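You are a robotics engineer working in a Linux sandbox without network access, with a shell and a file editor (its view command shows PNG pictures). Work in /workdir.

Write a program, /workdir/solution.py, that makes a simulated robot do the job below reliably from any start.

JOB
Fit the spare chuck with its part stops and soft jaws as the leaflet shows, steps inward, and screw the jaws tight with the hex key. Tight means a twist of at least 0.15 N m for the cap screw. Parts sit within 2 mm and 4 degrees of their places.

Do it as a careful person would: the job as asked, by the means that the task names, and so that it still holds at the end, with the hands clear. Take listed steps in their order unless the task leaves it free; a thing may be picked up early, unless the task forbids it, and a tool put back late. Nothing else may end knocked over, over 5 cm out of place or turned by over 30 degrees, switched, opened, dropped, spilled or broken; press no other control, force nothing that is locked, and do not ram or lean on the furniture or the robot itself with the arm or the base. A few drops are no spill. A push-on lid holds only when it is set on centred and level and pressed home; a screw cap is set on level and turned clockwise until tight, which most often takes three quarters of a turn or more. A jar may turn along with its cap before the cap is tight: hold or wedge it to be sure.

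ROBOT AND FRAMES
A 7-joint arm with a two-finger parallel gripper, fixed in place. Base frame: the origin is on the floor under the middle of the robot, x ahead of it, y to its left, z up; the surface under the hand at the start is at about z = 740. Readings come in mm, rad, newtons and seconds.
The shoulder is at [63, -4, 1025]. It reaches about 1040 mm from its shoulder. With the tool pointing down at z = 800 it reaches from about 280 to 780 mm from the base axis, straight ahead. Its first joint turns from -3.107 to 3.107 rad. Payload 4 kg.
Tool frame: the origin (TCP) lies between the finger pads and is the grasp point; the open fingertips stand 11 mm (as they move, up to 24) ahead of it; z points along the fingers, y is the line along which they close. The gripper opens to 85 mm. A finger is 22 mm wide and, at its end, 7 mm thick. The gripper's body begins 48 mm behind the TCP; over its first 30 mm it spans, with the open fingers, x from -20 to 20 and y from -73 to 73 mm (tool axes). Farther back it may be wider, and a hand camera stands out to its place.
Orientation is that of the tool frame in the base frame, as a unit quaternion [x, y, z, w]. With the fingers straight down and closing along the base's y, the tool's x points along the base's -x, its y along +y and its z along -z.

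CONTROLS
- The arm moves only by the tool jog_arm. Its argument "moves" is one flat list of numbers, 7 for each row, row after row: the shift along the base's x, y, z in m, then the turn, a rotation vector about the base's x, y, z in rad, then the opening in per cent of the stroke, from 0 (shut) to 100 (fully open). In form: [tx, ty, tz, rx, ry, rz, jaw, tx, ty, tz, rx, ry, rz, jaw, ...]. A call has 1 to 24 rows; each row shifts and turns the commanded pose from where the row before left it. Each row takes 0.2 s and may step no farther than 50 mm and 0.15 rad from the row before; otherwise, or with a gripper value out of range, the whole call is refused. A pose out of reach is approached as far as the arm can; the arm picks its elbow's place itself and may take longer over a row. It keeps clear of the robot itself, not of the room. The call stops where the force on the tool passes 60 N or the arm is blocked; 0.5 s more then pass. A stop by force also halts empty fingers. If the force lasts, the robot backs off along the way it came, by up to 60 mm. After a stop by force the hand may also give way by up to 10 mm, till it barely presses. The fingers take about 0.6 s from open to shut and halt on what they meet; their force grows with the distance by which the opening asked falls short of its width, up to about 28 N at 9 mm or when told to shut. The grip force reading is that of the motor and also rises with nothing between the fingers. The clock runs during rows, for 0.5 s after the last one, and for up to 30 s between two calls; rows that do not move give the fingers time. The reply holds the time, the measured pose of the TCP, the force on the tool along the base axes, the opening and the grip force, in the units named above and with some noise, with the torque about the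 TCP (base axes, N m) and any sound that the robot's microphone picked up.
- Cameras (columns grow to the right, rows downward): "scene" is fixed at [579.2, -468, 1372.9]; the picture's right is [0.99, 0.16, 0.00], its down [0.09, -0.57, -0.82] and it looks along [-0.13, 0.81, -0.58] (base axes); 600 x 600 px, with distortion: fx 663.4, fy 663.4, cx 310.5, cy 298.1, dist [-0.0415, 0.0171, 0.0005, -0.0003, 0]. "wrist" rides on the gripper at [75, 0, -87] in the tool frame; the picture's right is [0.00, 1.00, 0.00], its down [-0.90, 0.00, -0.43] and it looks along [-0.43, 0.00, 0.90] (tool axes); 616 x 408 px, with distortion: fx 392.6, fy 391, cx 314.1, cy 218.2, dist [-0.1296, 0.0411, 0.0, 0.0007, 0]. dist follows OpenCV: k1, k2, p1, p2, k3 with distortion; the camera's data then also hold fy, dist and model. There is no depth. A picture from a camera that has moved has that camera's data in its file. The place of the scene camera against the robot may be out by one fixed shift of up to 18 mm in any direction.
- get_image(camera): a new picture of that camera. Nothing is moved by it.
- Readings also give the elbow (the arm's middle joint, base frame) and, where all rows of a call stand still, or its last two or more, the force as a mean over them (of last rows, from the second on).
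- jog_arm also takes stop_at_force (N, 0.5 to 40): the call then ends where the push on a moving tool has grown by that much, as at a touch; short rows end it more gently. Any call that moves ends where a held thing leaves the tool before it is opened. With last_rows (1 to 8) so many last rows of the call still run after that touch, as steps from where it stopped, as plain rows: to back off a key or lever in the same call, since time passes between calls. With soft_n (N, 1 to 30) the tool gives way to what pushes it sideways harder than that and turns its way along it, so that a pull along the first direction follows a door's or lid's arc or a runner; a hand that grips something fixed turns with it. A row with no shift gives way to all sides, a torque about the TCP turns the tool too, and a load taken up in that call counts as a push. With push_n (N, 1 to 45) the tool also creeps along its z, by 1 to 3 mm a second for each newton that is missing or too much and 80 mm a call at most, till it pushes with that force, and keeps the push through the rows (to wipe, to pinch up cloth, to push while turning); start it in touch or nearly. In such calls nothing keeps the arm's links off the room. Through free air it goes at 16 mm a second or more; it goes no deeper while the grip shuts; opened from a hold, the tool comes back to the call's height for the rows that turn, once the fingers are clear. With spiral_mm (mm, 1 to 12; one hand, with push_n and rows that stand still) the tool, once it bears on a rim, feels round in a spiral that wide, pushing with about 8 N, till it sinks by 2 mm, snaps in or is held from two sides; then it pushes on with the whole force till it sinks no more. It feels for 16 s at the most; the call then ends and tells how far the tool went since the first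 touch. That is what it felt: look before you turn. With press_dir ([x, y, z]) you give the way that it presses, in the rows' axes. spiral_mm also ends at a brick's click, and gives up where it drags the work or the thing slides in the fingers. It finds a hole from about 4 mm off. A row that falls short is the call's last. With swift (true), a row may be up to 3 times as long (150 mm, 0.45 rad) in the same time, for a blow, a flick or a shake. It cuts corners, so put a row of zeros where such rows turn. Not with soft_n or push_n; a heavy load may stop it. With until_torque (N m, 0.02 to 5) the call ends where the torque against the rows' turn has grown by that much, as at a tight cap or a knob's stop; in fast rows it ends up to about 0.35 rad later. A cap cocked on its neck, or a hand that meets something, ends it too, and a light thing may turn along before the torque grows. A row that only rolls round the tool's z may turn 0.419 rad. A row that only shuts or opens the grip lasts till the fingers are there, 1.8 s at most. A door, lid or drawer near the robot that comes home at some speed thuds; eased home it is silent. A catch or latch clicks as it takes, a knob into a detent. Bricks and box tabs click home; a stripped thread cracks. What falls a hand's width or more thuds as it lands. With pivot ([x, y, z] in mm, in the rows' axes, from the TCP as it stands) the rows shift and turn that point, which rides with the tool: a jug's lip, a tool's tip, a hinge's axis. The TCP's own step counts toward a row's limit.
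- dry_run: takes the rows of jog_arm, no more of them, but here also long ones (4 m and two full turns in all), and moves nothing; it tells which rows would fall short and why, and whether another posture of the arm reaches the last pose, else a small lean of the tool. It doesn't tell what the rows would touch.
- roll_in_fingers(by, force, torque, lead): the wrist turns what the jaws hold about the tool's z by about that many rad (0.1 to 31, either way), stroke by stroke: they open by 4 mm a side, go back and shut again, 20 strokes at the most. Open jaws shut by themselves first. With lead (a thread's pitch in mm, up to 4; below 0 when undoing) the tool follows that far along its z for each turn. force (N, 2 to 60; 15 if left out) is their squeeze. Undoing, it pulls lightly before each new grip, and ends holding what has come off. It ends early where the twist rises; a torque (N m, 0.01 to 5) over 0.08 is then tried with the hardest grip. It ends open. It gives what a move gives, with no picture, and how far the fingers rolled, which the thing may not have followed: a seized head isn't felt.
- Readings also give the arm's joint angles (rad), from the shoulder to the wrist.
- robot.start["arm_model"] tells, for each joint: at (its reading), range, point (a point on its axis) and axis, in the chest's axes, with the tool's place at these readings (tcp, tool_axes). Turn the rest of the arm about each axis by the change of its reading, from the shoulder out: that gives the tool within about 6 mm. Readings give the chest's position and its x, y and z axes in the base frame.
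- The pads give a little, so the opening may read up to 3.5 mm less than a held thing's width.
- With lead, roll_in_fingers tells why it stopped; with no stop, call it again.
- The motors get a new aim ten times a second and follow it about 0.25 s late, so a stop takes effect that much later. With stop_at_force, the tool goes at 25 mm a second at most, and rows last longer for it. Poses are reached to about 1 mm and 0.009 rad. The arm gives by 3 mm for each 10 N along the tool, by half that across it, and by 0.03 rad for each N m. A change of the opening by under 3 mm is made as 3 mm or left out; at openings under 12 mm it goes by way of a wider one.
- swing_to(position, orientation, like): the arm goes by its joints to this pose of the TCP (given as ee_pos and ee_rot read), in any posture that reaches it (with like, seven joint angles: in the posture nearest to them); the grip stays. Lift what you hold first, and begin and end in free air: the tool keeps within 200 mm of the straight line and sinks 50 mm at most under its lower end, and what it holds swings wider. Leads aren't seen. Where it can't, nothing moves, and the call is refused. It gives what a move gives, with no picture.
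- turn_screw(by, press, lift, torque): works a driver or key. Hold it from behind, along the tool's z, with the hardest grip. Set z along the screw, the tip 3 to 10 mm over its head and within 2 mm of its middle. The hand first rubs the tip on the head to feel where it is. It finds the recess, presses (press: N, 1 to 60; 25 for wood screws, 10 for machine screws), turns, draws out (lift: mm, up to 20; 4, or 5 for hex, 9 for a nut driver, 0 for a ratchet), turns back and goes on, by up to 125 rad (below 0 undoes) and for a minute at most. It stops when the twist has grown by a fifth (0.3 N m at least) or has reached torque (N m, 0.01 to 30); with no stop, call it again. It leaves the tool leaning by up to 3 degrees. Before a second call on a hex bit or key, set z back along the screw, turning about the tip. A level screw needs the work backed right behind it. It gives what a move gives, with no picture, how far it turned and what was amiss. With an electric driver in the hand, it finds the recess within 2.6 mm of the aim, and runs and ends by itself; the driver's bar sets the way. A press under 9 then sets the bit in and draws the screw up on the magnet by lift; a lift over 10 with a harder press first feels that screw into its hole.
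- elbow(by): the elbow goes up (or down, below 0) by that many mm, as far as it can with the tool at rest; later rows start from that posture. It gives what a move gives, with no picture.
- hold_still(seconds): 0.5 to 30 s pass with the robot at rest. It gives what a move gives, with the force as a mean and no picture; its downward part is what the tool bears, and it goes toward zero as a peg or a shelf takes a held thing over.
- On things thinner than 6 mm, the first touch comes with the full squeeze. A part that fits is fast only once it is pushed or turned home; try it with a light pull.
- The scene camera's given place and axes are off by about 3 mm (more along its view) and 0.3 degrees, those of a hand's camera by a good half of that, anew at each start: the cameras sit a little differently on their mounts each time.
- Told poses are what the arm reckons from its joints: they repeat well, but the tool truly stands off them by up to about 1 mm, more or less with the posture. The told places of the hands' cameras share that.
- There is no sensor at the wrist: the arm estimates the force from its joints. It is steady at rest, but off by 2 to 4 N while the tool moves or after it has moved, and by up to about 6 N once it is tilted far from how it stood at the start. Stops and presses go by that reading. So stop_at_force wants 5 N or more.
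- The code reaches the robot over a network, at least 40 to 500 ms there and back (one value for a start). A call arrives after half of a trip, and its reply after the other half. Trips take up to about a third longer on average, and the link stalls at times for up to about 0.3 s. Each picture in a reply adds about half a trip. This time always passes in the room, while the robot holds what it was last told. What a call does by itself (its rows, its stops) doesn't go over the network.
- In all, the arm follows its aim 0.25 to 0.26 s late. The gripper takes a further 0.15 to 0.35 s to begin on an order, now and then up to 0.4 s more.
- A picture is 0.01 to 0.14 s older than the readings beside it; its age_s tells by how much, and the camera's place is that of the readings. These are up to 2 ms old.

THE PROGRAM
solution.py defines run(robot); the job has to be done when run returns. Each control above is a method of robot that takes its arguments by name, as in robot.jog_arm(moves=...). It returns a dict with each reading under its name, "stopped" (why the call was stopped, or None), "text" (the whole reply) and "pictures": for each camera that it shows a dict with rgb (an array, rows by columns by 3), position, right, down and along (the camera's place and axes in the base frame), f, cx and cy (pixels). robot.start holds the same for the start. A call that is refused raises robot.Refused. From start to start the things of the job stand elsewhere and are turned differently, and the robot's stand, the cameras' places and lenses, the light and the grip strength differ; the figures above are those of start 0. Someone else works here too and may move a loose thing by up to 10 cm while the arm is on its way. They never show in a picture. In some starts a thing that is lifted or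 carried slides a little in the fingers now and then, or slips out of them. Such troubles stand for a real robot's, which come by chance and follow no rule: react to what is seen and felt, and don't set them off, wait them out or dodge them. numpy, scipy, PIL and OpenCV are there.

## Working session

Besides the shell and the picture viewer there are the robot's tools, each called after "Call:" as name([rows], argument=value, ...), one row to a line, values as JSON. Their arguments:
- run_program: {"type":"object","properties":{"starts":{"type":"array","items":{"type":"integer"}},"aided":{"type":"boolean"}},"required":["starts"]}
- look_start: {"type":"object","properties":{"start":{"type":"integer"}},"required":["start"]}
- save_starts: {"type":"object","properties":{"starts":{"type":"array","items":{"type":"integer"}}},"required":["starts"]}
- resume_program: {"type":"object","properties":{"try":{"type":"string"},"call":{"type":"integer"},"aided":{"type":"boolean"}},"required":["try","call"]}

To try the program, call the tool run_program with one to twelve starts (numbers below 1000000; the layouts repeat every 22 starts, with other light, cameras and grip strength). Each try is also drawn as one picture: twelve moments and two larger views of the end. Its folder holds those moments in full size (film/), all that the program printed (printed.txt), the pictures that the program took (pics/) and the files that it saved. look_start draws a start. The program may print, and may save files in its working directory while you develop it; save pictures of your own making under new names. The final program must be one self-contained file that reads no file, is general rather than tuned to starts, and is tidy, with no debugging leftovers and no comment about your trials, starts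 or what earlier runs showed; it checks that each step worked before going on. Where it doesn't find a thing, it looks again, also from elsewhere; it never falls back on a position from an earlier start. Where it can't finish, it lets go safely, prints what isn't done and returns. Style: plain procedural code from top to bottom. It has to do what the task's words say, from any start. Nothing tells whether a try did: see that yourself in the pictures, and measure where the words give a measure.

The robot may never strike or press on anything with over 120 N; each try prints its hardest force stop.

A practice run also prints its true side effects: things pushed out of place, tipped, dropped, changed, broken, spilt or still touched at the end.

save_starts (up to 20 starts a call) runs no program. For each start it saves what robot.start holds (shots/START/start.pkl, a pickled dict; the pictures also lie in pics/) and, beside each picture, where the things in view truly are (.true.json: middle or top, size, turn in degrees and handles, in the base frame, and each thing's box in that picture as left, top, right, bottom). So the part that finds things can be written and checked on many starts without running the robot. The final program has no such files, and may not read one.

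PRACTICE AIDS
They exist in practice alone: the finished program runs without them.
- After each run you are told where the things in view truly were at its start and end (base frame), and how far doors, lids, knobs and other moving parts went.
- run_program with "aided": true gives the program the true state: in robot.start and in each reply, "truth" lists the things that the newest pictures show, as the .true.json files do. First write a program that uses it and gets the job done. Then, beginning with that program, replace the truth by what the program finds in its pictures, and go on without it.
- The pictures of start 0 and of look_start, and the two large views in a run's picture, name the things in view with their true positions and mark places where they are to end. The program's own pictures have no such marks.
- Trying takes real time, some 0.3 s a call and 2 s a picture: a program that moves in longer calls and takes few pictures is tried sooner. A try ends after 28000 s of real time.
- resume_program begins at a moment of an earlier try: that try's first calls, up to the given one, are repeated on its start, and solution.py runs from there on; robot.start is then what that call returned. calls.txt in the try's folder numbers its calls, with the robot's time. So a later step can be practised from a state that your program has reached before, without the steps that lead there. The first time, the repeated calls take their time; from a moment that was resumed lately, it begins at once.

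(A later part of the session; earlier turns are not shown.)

```bash
cd /workdir && sed -n 539,800p runs/045_start118/log.txt | grep -vE "picture|swing_to" | cut -c1-260 | head -170
```

```text
MILESTONE 471
  grip 1 [-0.82  0.11  0.31] 0.1 tip [ 0.62  0.03 -0.31] [0.66 0.82] 0.82
    key mid [469.01 398.28 914.21] yaw -77.1 tilt 0.1 score 0.97 TRUE [468.0, 398.0, 915.0] yaw 103.0 tilt 1 z [867.0, 963.0]
  anchor chuck [-0.23  0.21 -0.24] 0.9 0.62
  axes [468.41 398.24 846.89] [0. 0. 1.] grip [-0.84 -0.11 77.19] [-0.  0. -1.]
#477 t1031.1 jog_arm {'moves': '3 rows'} -> [467.7, 398.1, 928.1] w69.5 F[-0.2, 1.2, -0.3] T[-0.1, -0.25, 0.02] q[0.76, 0.71, -0.02, 1.21, 0.01, 1.22, 2.6] 
#478 t1033.4 jog_arm {'moves': '8 rows', 'stop_at_force': 7.0} -> [467.9, 397.6, 919.0] w69.5 F[0.3, 1.3, 0.6] T[0.03, -0.13, -0.05] q[0.76, 0.71, -0.02, 1.23, 0.02, 1.19, 2.59] {'stopped': "stopped in row 8: the force on the tool changed by as much as was ask
  peck 0 -5.1
#479 t1039.7 jog_arm {'moves': '24 rows', 'push_n': 10, 'until_torque': 0.4} -> [469.9, 397.6, 918.4] w69.5 F[-2.9, -1.8, 9.0] T[-0.36, -0.34, -0.08] q[1.1, 0.79, 0.68, 1.22, -0.48, 1.3, -0.43] 
#480 t1043.2 jog_arm {'moves': '13 rows', 'push_n': 10, 'until_torque': 0.4} -> [468.6, 396.8, 917.8] w69.5 F[-3.7, 1.1, 9.1] T[-0.42, -0.02, 0.12] q[1.24, 0.88, 1.03, 1.26, -0.75, 1.39, -2.09] 
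  off [-0.09 -0.3  -6.27] None
#481 t1045.6 jog_arm {'moves': '8 rows'} -> [469.4, 397.1, 938.2] w69.5 F[0.4, 0.6, 0.4] T[-0.09, 0.04, -0.23] q[1.24, 0.85, 1.02, 1.22, -0.72, 1.42, -2.06] 
  drawn 14.1 from -5.1 [0.4, 0.6, 0.4]
#482 t1050.8 jog_arm {'moves': '13 rows'} -> [469.1, 397.1, 937.9] w69.5 F[-0.5, 0.6, -0.7] T[-0.1, -0.32, 0.04] q[0.28, 1.01, -1.25, 1.17, 0.93, 1.52, 2.12] 
#483 t1051.9 jog_arm {'moves': '2 rows'} -> [467.7, 397.8, 937.6] w69.5 F[-0.6, 1.3, -0.7] T[-0.31, -0.11, 0.04] q[0.28, 1.01, -1.25, 1.17, 0.93, 1.52, 2.12] 
#484 t1053.1 jog_arm {'moves': '2 rows'} -> [467.8, 397.9, 943.9] w69.5 F[-0.5, 1.3, -0.3] T[-0.29, -0.18, 0.04] q[0.29, 1.0, -1.24, 1.16, 0.92, 1.54, 2.12] 
  grip 2 [0.13 0.09 0.26] 0.1 tip [-0.4   0.15 -0.26] [0.48 0.82] 0.78
    key mid [468.41 398.18 913.65] yaw -71.9 tilt 0.3 score 0.97 TRUE [468.0, 398.0, 915.0] yaw 108.0 tilt 1 z [867.0, 963.0]
  anchor chuck [-0.85 -0.15 -0.19] 0.85 0.51
  axes [467.8  397.88 845.9 ] [0. 0. 1.] grip [-0.51  0.15 77.45] [-0.  0. -1.]
#487 t1056.2 jog_arm {'moves': '3 rows'} -> [467.8, 397.6, 928.2] w69.5 F[-0.5, 1.4, 0.0] T[-0.3, -0.26, 0.06] q[0.28, 1.01, -1.23, 1.19, 0.94, 1.5, 2.1] 
#488 t1058.3 jog_arm {'moves': '8 rows', 'stop_at_force': 7.0} -> [467.0, 397.5, 921.4] w69.5 F[-0.8, 1.1, 0.3] T[-0.16, -0.09, 0.04] q[0.28, 1.02, -1.22, 1.21, 0.94, 1.49, 2.09] {'stopped': "stopped in row 6: the force on the tool changed by as much as was as
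  peck 0 -1.9
#489 t1064.1 jog_arm {'moves': '24 rows', 'push_n': 10, 'until_torque': 0.4} -> [469.5, 397.4, 917.2] w69.5 F[-1.5, -0.7, 9.1] T[-0.55, -0.13, 0.02] q[0.56, 0.76, -0.41, 1.21, 0.3, 1.23, -0.94] 
#490 t1067.6 jog_arm {'moves': '13 rows', 'push_n': 10, 'until_torque': 0.4} -> [468.2, 396.6, 916.6] w69.5 F[-2.3, 0.7, 7.8] T[-0.38, 0.04, 0.12] q[0.81, 0.71, 0.08, 1.24, -0.06, 1.18, -2.56] 
  off [-0.26 -0.44 -6.74] None
#491 t1069.8 jog_arm {'moves': '7 rows'} -> [468.8, 397.1, 933.9] w69.5 F[0.0, 1.5, -0.5] T[-0.25, -0.14, -0.1] q[0.8, 0.7, 0.07, 1.21, -0.05, 1.23, -2.52] 
  drawn 10.6 from -2.0 [0.0, 1.5, -0.5]
#492 t1075.4 jog_arm {'moves': '13 rows'} -> [468.5, 397.2, 932.9] w69.5 F[0.6, 0.2, 1.2] T[0.05, 0.11, -0.03] q[0.28, 1.02, -1.25, 1.18, 0.94, 1.52, 2.1] 
#493 t1076.6 jog_arm {'moves': '2 rows'} -> [467.9, 397.7, 933.5] w69.5 F[-0.2, 0.3, 0.1] T[0.03, -0.02, 0.09] q[0.28, 1.02, -1.27, 1.18, 0.96, 1.53, 2.08] 
#494 t1077.8 jog_arm {'moves': '2 rows'} -> [466.8, 397.3, 942.4] w69.5 F[0.4, 0.3, -0.7] T[-0.14, 0.02, -0.2] q[0.28, 1.01, -1.28, 1.16, 0.95, 1.55, 2.11] 
  grip 2 [-0.43 -0.26 -0.22] -0.2 tip [0.82 0.   0.22] [0.51 0.82] 0.79
    key mid [468.11 397.66 912.68] yaw -71.7 tilt 0.2 score 0.97 TRUE [467.0, 398.0, 914.0] yaw 108.0 tilt 0 z [866.0, 961.0]
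  anchor chuck [-0.31 -0.34 -0.28] 0.81 0.54
  axes [468.35 397.69 844.76] [0. 0. 1.] grip [-1.29 -0.1  77.23] [-0.  0. -1.]
#497 t1080.8 jog_arm {'moves': '3 rows'} -> [466.6, 397.2, 925.8] w69.5 F[-0.2, 1.3, -0.6] T[-0.1, -0.23, -0.08] q[0.27, 1.03, -1.26, 1.2, 0.96, 1.52, 2.09] 
#498 t1082.6 jog_arm {'moves': '8 rows', 'stop_at_force': 7.0} -> [466.9, 397.7, 921.4] w69.5 F[0.6, 0.2, 2.1] T[0.13, -0.12, 0.13] q[0.28, 1.03, -1.26, 1.2, 0.96, 1.51, 2.09] {'stopped': "stopped in row 5: the force on the tool changed by as much as was asked
  peck 0 -0.6
#499 t1088.5 jog_arm {'moves': '24 rows', 'push_n': 10, 'until_torque': 0.4} -> [470.0, 397.0, 920.6] w69.5 F[-1.2, -1.3, 10.8] T[-0.15, -0.05, -0.1] q[0.55, 0.76, -0.44, 1.21, 0.33, 1.24, -0.96] 
#500 t1092.5 jog_arm {'moves': '13 rows', 'push_n': 10, 'until_torque': 0.4} -> [468.3, 396.2, 920.3] w69.5 F[-1.0, -1.3, 9.9] T[-0.41, -0.21, -0.16] q[0.79, 0.72, 0.04, 1.22, -0.03, 1.21, -2.57] 
  off [-0.42  0.23 -1.69] None
#501 t1094.7 jog_arm {'moves': '7 rows'} -> [467.5, 396.2, 934.6] w69.5 F[-0.5, 1.0, -1.6] T[-0.02, -0.02, 0.06] q[0.79, 0.7, 0.04, 1.2, -0.02, 1.25, -2.53] 
  drawn 12.6 from -0.7 [-0.5, 1.0, -1.6]
#502 t1100.4 jog_arm {'moves': '13 rows'} -> [467.8, 395.9, 934.5] w69.5 F[-0.8, 1.2, -1.0] T[-0.04, -0.13, -0.13] q[0.27, 1.04, -1.31, 1.17, 0.98, 1.56, 2.08] 
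#503 t1101.5 jog_arm {'moves': '2 rows'} -> [466.5, 396.8, 934.2] w69.5 F[-1.0, 1.1, -1.0] T[-0.12, -0.17, -0.04] q[0.27, 1.04, -1.3, 1.18, 0.98, 1.56, 2.08] 
#504 t1102.7 jog_arm {'moves': '2 rows'} -> [467.4, 397.8, 942.0] w69.5 F[0.0, 1.1, -0.7] T[0.05, -0.05, 0.03] q[0.28, 1.03, -1.31, 1.16, 0.97, 1.57, 2.1] 
  grip 1 [ 0.04  0.07 -0.29] 0.3 tip [-0.5  -0.07  0.29] [0.96 0.82] 0.82
    key mid [468.27 398.13 912.46] yaw -71.7 tilt 0.6 score 0.97 TRUE [468.0, 398.0, 913.0] yaw 108.0 tilt 1 z [866.0, 961.0]
  anchor chuck [-0.44 -0.05 -0.17] 0.86 0.51
  axes [468.21 397.98 843.82] [0. 0. 1.] grip [-0.79 -0.01 76.94] [-0.01  0.   -1.  ]
#507 t1106.0 jog_arm {'moves': '3 rows'} -> [466.9, 397.8, 925.2] w69.5 F[-0.4, 1.8, -0.2] T[-0.29, -0.22, -0.06] q[0.27, 1.04, -1.29, 1.2, 0.99, 1.53, 2.08] 
#508 t1107.9 jog_arm {'moves': '8 rows', 'stop_at_force': 7.0} -> [466.7, 397.8, 920.5] w69.5 F[-0.5, 1.0, 1.6] T[-0.06, -0.11, 0.02] q[0.27, 1.05, -1.29, 1.2, 0.99, 1.52, 2.08] {'stopped': "stopped in row 5: the force on the tool changed by as much as was ask
  peck 0 -0.3
#509 t1113.7 jog_arm {'moves': '24 rows', 'push_n': 10, 'until_torque': 0.4} -> [470.4, 397.4, 919.8] w69.5 F[-0.3, -1.1, 8.8] T[-0.48, 0.04, -0.01] q[0.53, 0.78, -0.48, 1.19, 0.35, 1.26, -0.97] 
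#510 t1117.7 jog_arm {'moves': '13 rows', 'push_n': 10, 'until_torque': 0.4} -> [468.9, 397.0, 919.3] w69.5 F[-2.0, -1.1, 8.8] T[-0.31, 0.03, 0.02] q[0.77, 0.71, 0.01, 1.23, -0.01, 1.2, -2.59] 
  off [-0.52 -0.83 -1.45] None
#511 t1119.9 jog_arm {'moves': '7 rows'} -> [468.4, 397.3, 934.9] w69.5 F[-1.9, 1.0, -0.2] T[-0.07, -0.66, 0.03] q[0.77, 0.7, 0.0, 1.2, -0.0, 1.23, -2.54] 
  drawn 14.1 from -0.3 [-1.9, 1.0, -0.2]
#512 t1125.5 jog_arm {'moves': '13 rows'} -> [468.1, 397.2, 934.5] w69.5 F[-0.1, 1.5, 0.5] T[-0.34, -0.07, 0.0] q[0.27, 1.05, -1.33, 1.17, 1.0, 1.57, 2.08] 
#513 t1126.6 jog_arm {'moves': '2 rows'} -> [467.0, 397.6, 934.2] w69.5 F[0.1, 0.8, -0.6] T[-0.37, -0.08, 0.06] q[0.27, 1.05, -1.33, 1.19, 1.01, 1.56, 2.07] 
#514 t1127.8 jog_arm {'moves': '2 rows'} -> [467.0, 397.6, 940.5] w69.5 F[-0.2, 1.8, -0.8] T[-0.45, -0.25, 0.0] q[0.27, 1.04, -1.33, 1.16, 1.0, 1.58, 2.08] 
  grip 1 [0.02 0.21 0.23] 0.7 tip [-1.06 -0.04 -0.22] [0.7  0.83] 0.8
    key mid [467.59 397.97 910.83] yaw -72.2 tilt 1.0 score 0.97 TRUE [467.0, 398.0, 912.0] yaw 108.0 tilt 1 z [864.0, 960.0]
  anchor chuck [-0.51 -0.2  -0.18] 0.87 0.51
  axes [468.15 397.83 842.76] [0. 0. 1.] grip [ 0.23  0.28 77.16] [-0.02 -0.   -1.  ]
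#517 t1130.9 jog_arm {'moves': '3 rows'} -> [467.5, 397.0, 924.1] w69.5 F[0.3, 0.8, -0.1] T[-0.13, -0.03, 0.13] q[0.26, 1.06, -1.32, 1.21, 1.01, 1.54, 2.06] 
#518 t1132.8 jog_arm {'moves': '8 rows', 'stop_at_force': 7.0} -> [467.3, 397.0, 919.2] w69.5 F[0.3, 1.2, 1.4] T[-0.04, -0.05, 0.14] q[0.26, 1.06, -1.31, 1.21, 1.01, 1.53, 2.06] {'stopped': "stopped in row 5: the force on the tool changed by as much as was ask
  peck 0 -0.7
#519 t1138.8 jog_arm {'moves': '24 rows', 'push_n': 10, 'until_torque': 0.4} -> [469.4, 397.7, 918.5] w69.5 F[-3.8, -0.3, 10.7] T[-0.53, 0.0, -0.06] q[0.52, 0.79, -0.51, 1.19, 0.37, 1.26, -0.99] 
#520 t1142.3 jog_arm {'moves': '13 rows', 'push_n': 10, 'until_torque': 0.4} -> [468.7, 396.6, 918.3] w69.5 F[-1.5, -0.2, 9.5] T[-0.62, 0.07, 0.07] q[0.76, 0.71, -0.02, 1.24, 0.01, 1.18, -2.61] 
  off [-1.12 -0.29 -1.62] None
#521 t1144.5 jog_arm {'moves': '7 rows'} -> [468.8, 397.2, 932.7] w69.5 F[-0.6, 0.6, -0.9] T[-0.24, -0.28, 0.27] q[0.75, 0.7, -0.03, 1.22, 0.02, 1.21, -2.57] 
  drawn 12.8 from -0.7 [-0.6, 0.6, -0.9]
#522 t1150.3 jog_arm {'moves': '13 rows'} -> [469.2, 397.0, 933.0] w69.5 F[0.1, 0.3, 0.5] T[-0.22, -0.13, -0.01] q[0.26, 1.07, -1.36, 1.18, 1.02, 1.57, 2.06] 
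#523 t1151.5 jog_arm {'moves': '2 rows'} -> [467.6, 397.1, 933.0] w69.5 F[-0.3, 1.5, -0.5] T[-0.18, -0.29, 0.02] q[0.26, 1.06, -1.35, 1.2, 1.03, 1.57, 2.04] 
#524 t1152.7 jog_arm {'moves': '2 rows'} -> [467.4, 397.6, 939.9] w69.5 F[0.6, 0.0, 0.2] T[0.12, 0.01, -0.05] q[0.27, 1.05, -1.35, 1.18, 1.03, 1.58, 2.06] 
  grip 1 [ 0.06  0.29 -0.01] 0.6 tip [-1.11  0.18  0.02] [0.72 0.83] 0.83
    key mid [467.85 398.32 910.16] yaw -71.9 tilt 0.6 score 0.97 TRUE [467.0, 398.0, 911.0] yaw 108.0 tilt 1 z [864.0, 959.0]
  anchor chuck [-0.66  0.08 -0.3 ] 0.79 0.53
  axes [468.   398.1  841.59] [0. 0. 1.] grip [ 1.23  0.79 77.12] [-0.03 -0.   -1.  ]
#527 t1155.8 jog_arm {'moves': '3 rows'} -> [467.1, 397.6, 923.1] w69.5 F[0.0, 1.6, 0.1] T[-0.37, -0.24, 0.07] q[0.26, 1.06, -1.34, 1.22, 1.04, 1.54, 2.04] 
#528 t1157.8 jog_arm {'moves': '8 rows', 'stop_at_force': 7.0} -> [468.2, 397.2, 917.1] w69.5 F[-1.3, 1.0, 1.2] T[-0.16, -0.32, 0.06] q[0.26, 1.07, -1.33, 1.23, 1.04, 1.52, 2.04] {'stopped': "stopped in row 6: the force on the tool changed by as much as was as
  peck 0 -1.6
#529 t1163.7 jog_arm {'moves': '24 rows', 'push_n': 10, 'until_torque': 0.4} -> [469.3, 397.5, 912.8] w69.5 F[-0.5, -1.7, 9.8] T[-0.28, -0.09, 0.09] q[0.5, 0.81, -0.55, 1.19, 0.38, 1.26, -0.99] 
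#530 t1167.2 jog_arm {'moves': '13 rows', 'push_n': 10, 'until_torque': 0.4} -> [468.0, 396.8, 912.2] w69.5 F[-0.7, -0.8, 9.3] T[-0.28, 0.15, 0.09] q[0.74, 0.71, -0.04, 1.26, 0.02, 1.15, -2.61] 
  off [-0.13  0.88 -6.52] None
#531 t1169.4 jog_arm {'moves': '7 rows'} -> [468.9, 397.1, 928.6] w69.5 F[0.3, 1.7, -0.2] T[-0.28, -0.09, -0.11] q[0.73, 0.7, -0.05, 1.23, 0.03, 1.19, -2.56] 
  drawn 9.9 from -1.6 [0.3, 1.7, -0.2]
#532 t1175.0 jog_arm {'moves': '13 rows'} -> [468.9, 397.3, 928.6] w69.5 F[-0.6, 1.2, -0.8] T[-0.12, -0.43, -0.01] q[0.24, 1.08, -1.38, 1.2, 1.04, 1.56, 2.05] 
#533 t1176.2 jog_arm {'moves': '2 rows'} -> [467.4, 397.6, 929.0] w69.5 F[0.0, -0.3, -0.2] T[0.02, -0.22, -0.07] q[0.26, 1.07, -1.36, 1.21, 1.06, 1.56, 2.03] 
#534 t1177.4 jog_arm {'moves': '2 rows'} -> [467.4, 397.5, 938.9] w69.5 F[-0.3, 0.6, -0.1] T[-0.08, -0.2, -0.27] q[0.26, 1.06, -1.37, 1.2, 1.05, 1.58, 2.05] 
  grip 36 [-0.19 -0.52  6.4 ] -0.8 tip [ 1.53 -0.27 -6.39] [0.09 0.79] 0.77
    key mid [468.96 397.84 902.57] yaw -71.6 tilt 0.7 score 0.97 TRUE [468.0, 398.0, 904.0] yaw 108.0 tilt 0 z [856.0, 952.0]
  anchor chuck [-0.5  -0.3  -0.25] 0.79 0.52
  axes [468.15 397.73 840.59] [0. 0. 1.] grip [ 0.03  0.09 83.55] [-0.01 -0.   -1.  ]
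#537 t1180.9 jog_arm {'moves': '3 rows'} -> [466.5, 397.1, 927.9] w69.5 F[-0.2, 1.7, 0.8] T[-0.31, -0.37, -0.14] q[0.26, 1.07, -1.36, 1.2, 1.04, 1.57, 2.05] 
#538 t1182.9 jog_arm {'moves': '8 rows', 'stop_at_force': 7.0} -> [466.3, 397.4, 923.6] w69.5 F[-0.6, 2.3, 1.3] T[-0.41, -0.26, 0.02] q[0.26, 1.08, -1.35, 1.21, 1.04, 1.56, 2.05] {'stopped': "stopped in row 6: the force on the tool changed by as much as was as
  peck 0 -0.5
#539 t1188.7 jog_arm {'moves': '24 rows', 'push_n': 10, 'until_torque': 0.4} -> [469.9, 397.4, 922.8] w69.5 F[-1.9, 0.8, 7.5] T[-0.69, -0.3, 0.08] q[0.49, 0.79, -0.57, 1.18, 0.4, 1.28, -1.0] 
#540 t1192.7 jog_arm {'moves': '13 rows', 'push_n': 10, 'until_torque': 0.4} -> [468.5, 396.1, 922.4] w69.5 F[-2.1, -1.1, 8.2] T[-0.28, -0.26, -0.16] q[0.73, 0.7, -0.07, 1.24, 0.04, 1.19, -2.62] 
  off [-0.96 -0.1  -1.73] None
#541 t1194.9 jog_arm {'moves': '7 rows'} -> [468.2, 396.5, 937.0] w69.5 F[-0.3, 1.3, -1.2] T[-0.3, -0.06, -0.07] q[0.73, 0.7, -0.08, 1.21, 0.05, 1.23, -2.57] 
  drawn 12.9 from -0.5 [-0.3, 1.3, -1.2]
#542 t1200.5 jog_arm {'moves': '13 rows'} -> [468.1, 396.3, 937.3] w69.5 F[-1.1, 1.5, -0.1] T[-0.47, -0.29, -0.14] q[0.26, 1.04, -1.32, 1.18, 1.0, 1.56, 2.08] 
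#543 t1201.7 jog_arm {'moves': '2 rows'} -> [467.6, 397.2, 937.0] w69.5 F[0.0, 0.9, 0.6] T[-0.25, -0.23, 0.09] q[0.27, 1.04, -1.32, 1.18, 1.0, 1.56, 2.07] 
#544 t1202.9 jog_arm {'moves': '2 rows'} -> [467.1, 397.3, 944.1] w69.5 F[-1.1, 2.1, -0.8] T[-0.28, -0.3, 0.01] q[0.27, 1.03, -1.32, 1.18, 0.99, 1.57, 2.09] 
  grip 1 [-0.22  0.09 -0.35] 0.2 tip [-0.21  0.16  0.35] [0.74 0.83] 0.89
    key mid [468.12 397.68 908.11] yaw -71.4 tilt 0.3 score 0.97 TRUE [467.0, 397.0, 909.0] yaw 109.0 tilt 1 z [862.0, 957.0]
  anchor chuck [-0.49 -0.14 -0.15] 0.85 0.51
  axes [468.16 397.89 839.98] [0. 0. 1.] grip [ 0.16  0.31 83.2 ] [-0.02 -0.   -1.  ]
#547 t1206.0 jog_arm {'moves': '3 rows'} -> [466.8, 397.3, 927.7] w69.5 F[-0.6, 1.0, -0.4] T[-0.12, -0.33, 0.01] q[0.27, 1.05, -1.31, 1.2, 1.0, 1.54, 2.07] 
#548 t1207.9 jog_arm {'moves': '8 rows', 'stop_at_force': 7.0} -> [466.5, 397.2, 922.6] w69.5 F[-0.4, 1.6, 0.8] T[-0.25, -0.15, -0.11] q[0.27, 1.05, -1.3, 1.21, 1.0, 1.52, 2.07] {'stopped': "stopped in row 6: the force on the tool changed by as much as was ask
  peck 0 -0.6
#549 t1215.4 jog_arm {'moves': '24 rows', 'push_n': 10, 'until_torque': 0.4} -> [468.7, 399.1, 922.2] w69.5 F[-2.2, -0.4, 10.2] T[-0.14, -0.01, 0.01] q[0.52, 0.79, -0.5, 1.18, 0.35, 1.27, -0.97] 
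#550 t1218.9 jog_arm {'moves': '13 rows', 'push_n': 10, 'until_torque': 0.4} -> [469.9, 399.1, 922.0] w69.5 F[0.5, 2.1, 9.1] T[-0.09, 0.05, 0.06] q[0.76, 0.7, -0.01, 1.24, -0.0, 1.17, -2.59] 
  off [ 0.59 -4.05 -1.15] None
PRINT trouble: the key ran off the screw
MILESTONE 550
#551 t1222.5 jog_arm {'moves': '14 rows', 'stop_at_force': 25} -> [469.6, 396.2, 974.9] w69.5 F[-0.7, 1.5, -0.5] T[-0.14, -0.34, -0.03] q[0.76, 0.66, -0.0, 1.14, -0.01, 1.33, -2.58] 
PUT DOWN key   r571 cost 0.0 w69.5 hc0 | take c0.0 lean 1 open 83.5 span 656 | put c0.0 lean 1 open 83.5 span 656 -> key block
  grip 1 [ 0.04 -0.43  0.06] 0.5 tip [ 0.57 -0.73 -0.06] [0.72 0.83] 0.97
    key mid [650.44 272.45 855.65] yaw -0.2 tilt 0.7 score 0.97 TRUE [650.0, 272.0, 857.0] yaw 180.0 tilt 1 z [809.0, 904.0]
  anchor key block [ 0.01 -0.62 -0.17] 0.93 0.94
#555 t1228.3 jog_arm {'moves': '2 rows'} -> [649.7, 271.1, 885.8] w69.5 F[0.9, 1.2, -0.5] T[-0.16, -0.11, -0.11] q[0.42, 0.94, 0.01, 0.87, -0.03, 1.31, -1.98] 
#556 t1229.9 jog_arm {'moves': '4 rows'} -> [649.5, 271.3, 873.9] w69.5 F[-0.5, 0.9, 0.0] T[-0.24, -0.23, -0.34] q[0.42, 0.95, 0.01, 0.89, -0.03, 1.29, -1.98] 
#557 t1234.7 jog_arm {'moves': '20 rows', 'stop_at_force': 8.0} -> [649.7, 271.2, 828.1] w69.5 F[0.0, 1.4, 0.6] T[-0.31, -0.12, -0.04] q[0.42, 1.0, 0.01, 0.95, -0.04, 1.18, -1.98] 
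  sunk 0 [ 0.09 -0.03 -1.1 ]
#558 t1236.1 jog_arm {'moves': '1 rows'} -> [649.6, 271.3, 828.3] w83.6 F[-0.1, 1.3, 1.1] T[-0.31, -0.07, -0.06] q[0.42, 1.0, 0.01, 0.95, -0.04, 1.18, -1.98] 
#559 t1238.1 jog_arm {'moves': '6 rows'} -> [649.7, 270.2, 848.4] w83.6 F[-0.3, 1.9, 0.1] T[-0.42, -0.27, 0.0] q[0.42, 0.97, 0.01, 0.93, -0.04, 1.23, -1.98] 
#560 t1239.7 jog_arm {'moves': '4 rows'} -> [649.6, 269.1, 898.8] w83.6 F[-0.2, 1.8, -0.2] T[-0.24, -0.25, -0.1] q[0.42, 0.93, 0.02, 0.86, -0.04, 1.34, -1.98] 
  anchor key block [-0.31 -0.65 -0.09] 0.92 0.72
  placed [-0.32 -0.3  -0.08] 0.8 key mid [649.68 271.98 793.54] yaw -0.1 tilt 0.8 score 0.92 TRUE [649.0, 272.0, 793.0] yaw 180.0 tilt 0 z [746.0, 841.0]
#563 t1242.3 jog_arm {'moves': '1 rows'} -> [649.6, 269.1, 898.6] w83.6 F[-0.2, 1.8, -0.2] T[-0.27, -0.25, -0.1] q[0.42, 0.93, 0.02, 0.86, -0.04, 1.34, -1.98] 
#564 t1245.9 jog_arm {'moves': '14 rows', 'stop_at_force': 25} -> [649.5, 268.3, 958.3] w83.6 F[0.2, 1.4, 0.3] T[-0.2, -0.19, -0.04] q[0.42, 0.9, 0.03, 0.73, -0.04, 1.5, -1.98] 
  anchor key block [-0.8  -0.03  0.01] 0.98 0.79
  seated [ 0.09  0.68 -0.74] [-0.1   0.93 -0.15] 3.0 jaw mid [468.85 398.82 821.38] yaw 44.8 tilt 0.9 score 0.96 TRUE [469.0, 398.0, 822.0] yaw 45.0 tilt 0 z [807.0, 837.0]
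  seated [-0.45  0.35 -0.25] [-0.13 -0.94  0.22] 2.6 jaw mid [380.97 375.12 821.88] yaw 165.2 tilt 0.9 score 0.83 TRUE [380.0, 375.0, 822.0] yaw 165.0 tilt 0 z [807.0, 837.0]
  seated [-0.1  -0.37 -1.21] [0.49 0.55 0.02] 2.6 jaw mid [445.22 310.44 820.92] yaw -75.0 tilt 0.7 score 0.90 TRUE [445.0, 310.0, 822.0] yaw -75.0 tilt 0 z [807.0, 837.0]
  seated [-0.29  0.1  -0.36] [-0.01 -0.17  0.09] 2.8 stop mid [465.4  352.25 808.26] yaw 165.1 tilt 0.2 score 0.96 TRUE [465.0, 352.0, 808.0] yaw 40.0 tilt 0 z [788.0, 829.0]
  seated [-0.13  0.1  -0.06] [-0. -0.  0.] 1.4 screw mid [445.15 311.06 825.57] yaw -75.0 tilt 0.0 score 0.74 TRUE [445.0, 310.0, 826.0] yaw -105.0 tilt 0 z [804.0, 847.0]
  seated [-0.2  -0.03  0.01] [-0. -0. -0.] 1.4 screw mid [381.36 374.71 825.64] yaw 165.0 tilt 0.0 score 0.71 TRUE [381.0, 374.0, 826.0] yaw -177.0 tilt 0 z [804.0, 847.0]
  seated [-0.15  0.06 -0.63] [-0.36  0.23  0.03] 2.7 stop mid [406.87 336.53 808.  ] yaw 45.0 tilt 0.4 score 0.95 TRUE [407.0, 336.0, 808.0] yaw 108.0 tilt 0 z [788.0, 829.0]
  seated [-0.4  -0.07 -0.25] [-0.24 -0.04  0.01] 2.8 stop mid [422.37 395.04 808.38] yaw -75.0 tilt 0.2 score 0.82 TRUE [422.0, 394.0, 808.0] yaw -29.0 tilt 0 z [788.0, 829.0]
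MILESTONE 573
MOVE key   r650 cost 0.0 w70 hc0 | take c0.0 lean 0 open 84 span 659 | put c0.0 lean 0 open 84 span 659 -> hand
#574 t1266.8 jog_arm {'moves': '1 rows'} -> [431.0, 425.7, 976.1] w83.6 F[-0.6, 1.2, 0.4] T[0.05, -0.2, 0.04] q[0.81, 0.68, 0.03, 1.11, -0.11, 1.38, 1.8] 
  anchor key block [-1.66 -1.83 -0.02] 0.73 0.72
  seen [-2.03 -1.73 -0.02] 0.8 key mid [649.   271.37 793.6 ] yaw 0.6 tilt 1.3 score 0.91 TRUE [649.0, 272.0, 793.0] yaw 180.0 tilt 0 z [746.0, 841.0]
#578 t1283.6 jog_arm {'moves': '12 rows', 'stop_at_force': 7.0} -> [649.6, 271.9, 839.8] w83.6 F[-0.3, 0.2, 0.8] T[0.15, -0.19, 0.1] q[0.44, 1.02, 0.03, 0.87, -0.03, 1.28, -1.97] 
  anchor key block [-0.23 -0.74 -0.15] 0.83 0.68
  seen [-0.03 -0.63 -0.15] 0.74 key mid [649.31 270.79 793.44] yaw 1.3 tilt 1.7 score 0.81 TRUE [649.0, 272.0, 793.0] yaw 180.0 tilt 0 z [746.0, 841.0]
#581 t1287.7 jog_arm {'moves': '8 rows', 'stop_at_force': 7.0} -> [649.6, 271.2, 822.0] w83.6 F[0.0, 0.6, 0.2] T[-0.14, -0.11, 0.16] q[0.44, 1.04, 0.03, 0.87, -0.03, 1.26, -1.96] 
#582 t1289.8 jog_arm {'moves': '1 rows'} -> [649.7, 271.2, 822.7] w70.4 F[-0.5, 0.4, 3.0] T[-0.2, -0.23, 0.07] q[0.44, 1.04, 0.03, 0.87, -0.03, 1.26, -1.96] 
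#583 t1292.4 jog_arm {'moves': '9 rows'} -> [649.7, 271.3, 884.8] w70.4 F[0.4, 1.4, -0.7] T[-0.17, -0.05, 0.06] q[0.44, 0.99, 0.03, 0.79, -0.04, 1.4, -1.96] 
MILESTONE 583
PRINT trouble: the key slipped
MILESTONE 585
#586 t1302.4 jog_arm {'moves': '1 rows'} -> [579.4, 338.7, 949.5] w39.2 F[0.2, 1.4, 0.8] T[-0.29, 0.11, 0.05] q[0.58, 0.84, 0.01, 0.87, -0.01, 1.44, -0.01] 
#587 t1305.8 jog_arm {'moves': '13 rows', 'stop_at_force': 25} -> [579.8, 338.8, 1010.6] w39.2 F[-0.6, 1.7, -0.2] T[-0.42, -0.16, -0.24] q[0.58, 0.84, 0.01, 0.7, -0.01, 1.63, -0.01] 
#588 t1307.5 jog_arm {'moves': '1 rows'} -> [579.8, 338.8, 1010.2] w85.1 F[-0.6, 1.7, -0.2] T[-0.43, -0.17, -0.24] q[0.58, 0.84, 0.01, 0.7, -0.01, 1.63, -0.01] 
  seated [-0.02  0.87 -0.87] [-0.47  1.96  0.27] 2.0 jaw mid [468.74 399.01 821.26] yaw 45.3 tilt 2.0 score 0.96 TRUE [469.0, 398.0, 822.0] yaw 45.0 tilt 0 z [807.0, 837.0]
  seated [-0.28 -0.49 -1.36] [0.25 0.41 0.11] 2.0 jaw mid [445.03 310.32 820.77] yaw -74.9 tilt 0.5 score 0.91 TRUE [445.0, 310.0, 822.0] yaw -75.0 tilt 0 z [807.0, 837.0]
  seated [-0.38 -0.01 -0.45] [-0.16  0.24  0.03] 2.2 stop mid [465.31 352.14 808.18] yaw 165.0 tilt 0.3 score 0.83 TRUE [465.0, 352.0, 808.0] yaw 40.0 tilt 0 z [788.0, 829.0]
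  seated [-0.22  0.23 -0.2 ] [-0.11  0.29  0.03] 1.0 stop mid [406.81 336.7  808.43] yaw 45.0 tilt 0.3 score 0.94 TRUE [407.0, 336.0, 808.0] yaw 108.0 tilt 0 z [788.0, 829.0]
  seated [-0.19  0.45 -0.98] [-0.26  1.02  0.19] 1.7 jaw mid [468.57 398.59 821.15] yaw 45.2 tilt 1.1 score 0.93 TRUE [469.0, 398.0, 822.0] yaw 45.0 tilt 0 z [807.0, 837.0]
  seated [-0.18 -0.3  -0.7 ] [0.49 0.32 0.17] 1.9 jaw mid [445.13 310.51 821.43] yaw -74.9 tilt 0.6 score 0.88 TRUE [445.0, 310.0, 822.0] yaw -75.0 tilt 0 z [807.0, 837.0]
  seated [-0.31 -0.07 -0.35] [-0.27  0.34 -0.  ] 1.8 stop mid [465.38 352.08 808.28] yaw 165.0 tilt 0.4 score 0.81 TRUE [465.0, 352.0, 808.0] yaw 40.0 tilt 0 z [788.0, 829.0]
  seated [-0.28 -0.08  0.03] [ 0. -0. -0.] 1.0 screw mid [445.   310.88 825.65] yaw -75.0 tilt 0.0 score 0.91 TRUE [445.0, 310.0, 826.0] yaw -105.0 tilt 0 z [804.0, 847.0]
  seated [-0.44 -0.15 -0.77] [-0.24  0.31  0.03] 1.4 stop mid [406.59 336.31 807.86] yaw 45.0 tilt 0.4 score 0.93 TRUE [407.0, 336.0, 808.0] yaw 108.0 tilt 0 z [788.0, 829.0]
  seated [-0.47  0.06  0.06] [ 0.   -0.03  0.03] 0.9 stop mid [422.3  395.18 808.69] yaw -75.0 tilt 0.0 score 0.72 TRUE [422.0, 394.0, 808.0] yaw -29.0 tilt 0 z [788.0, 829.0]
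```

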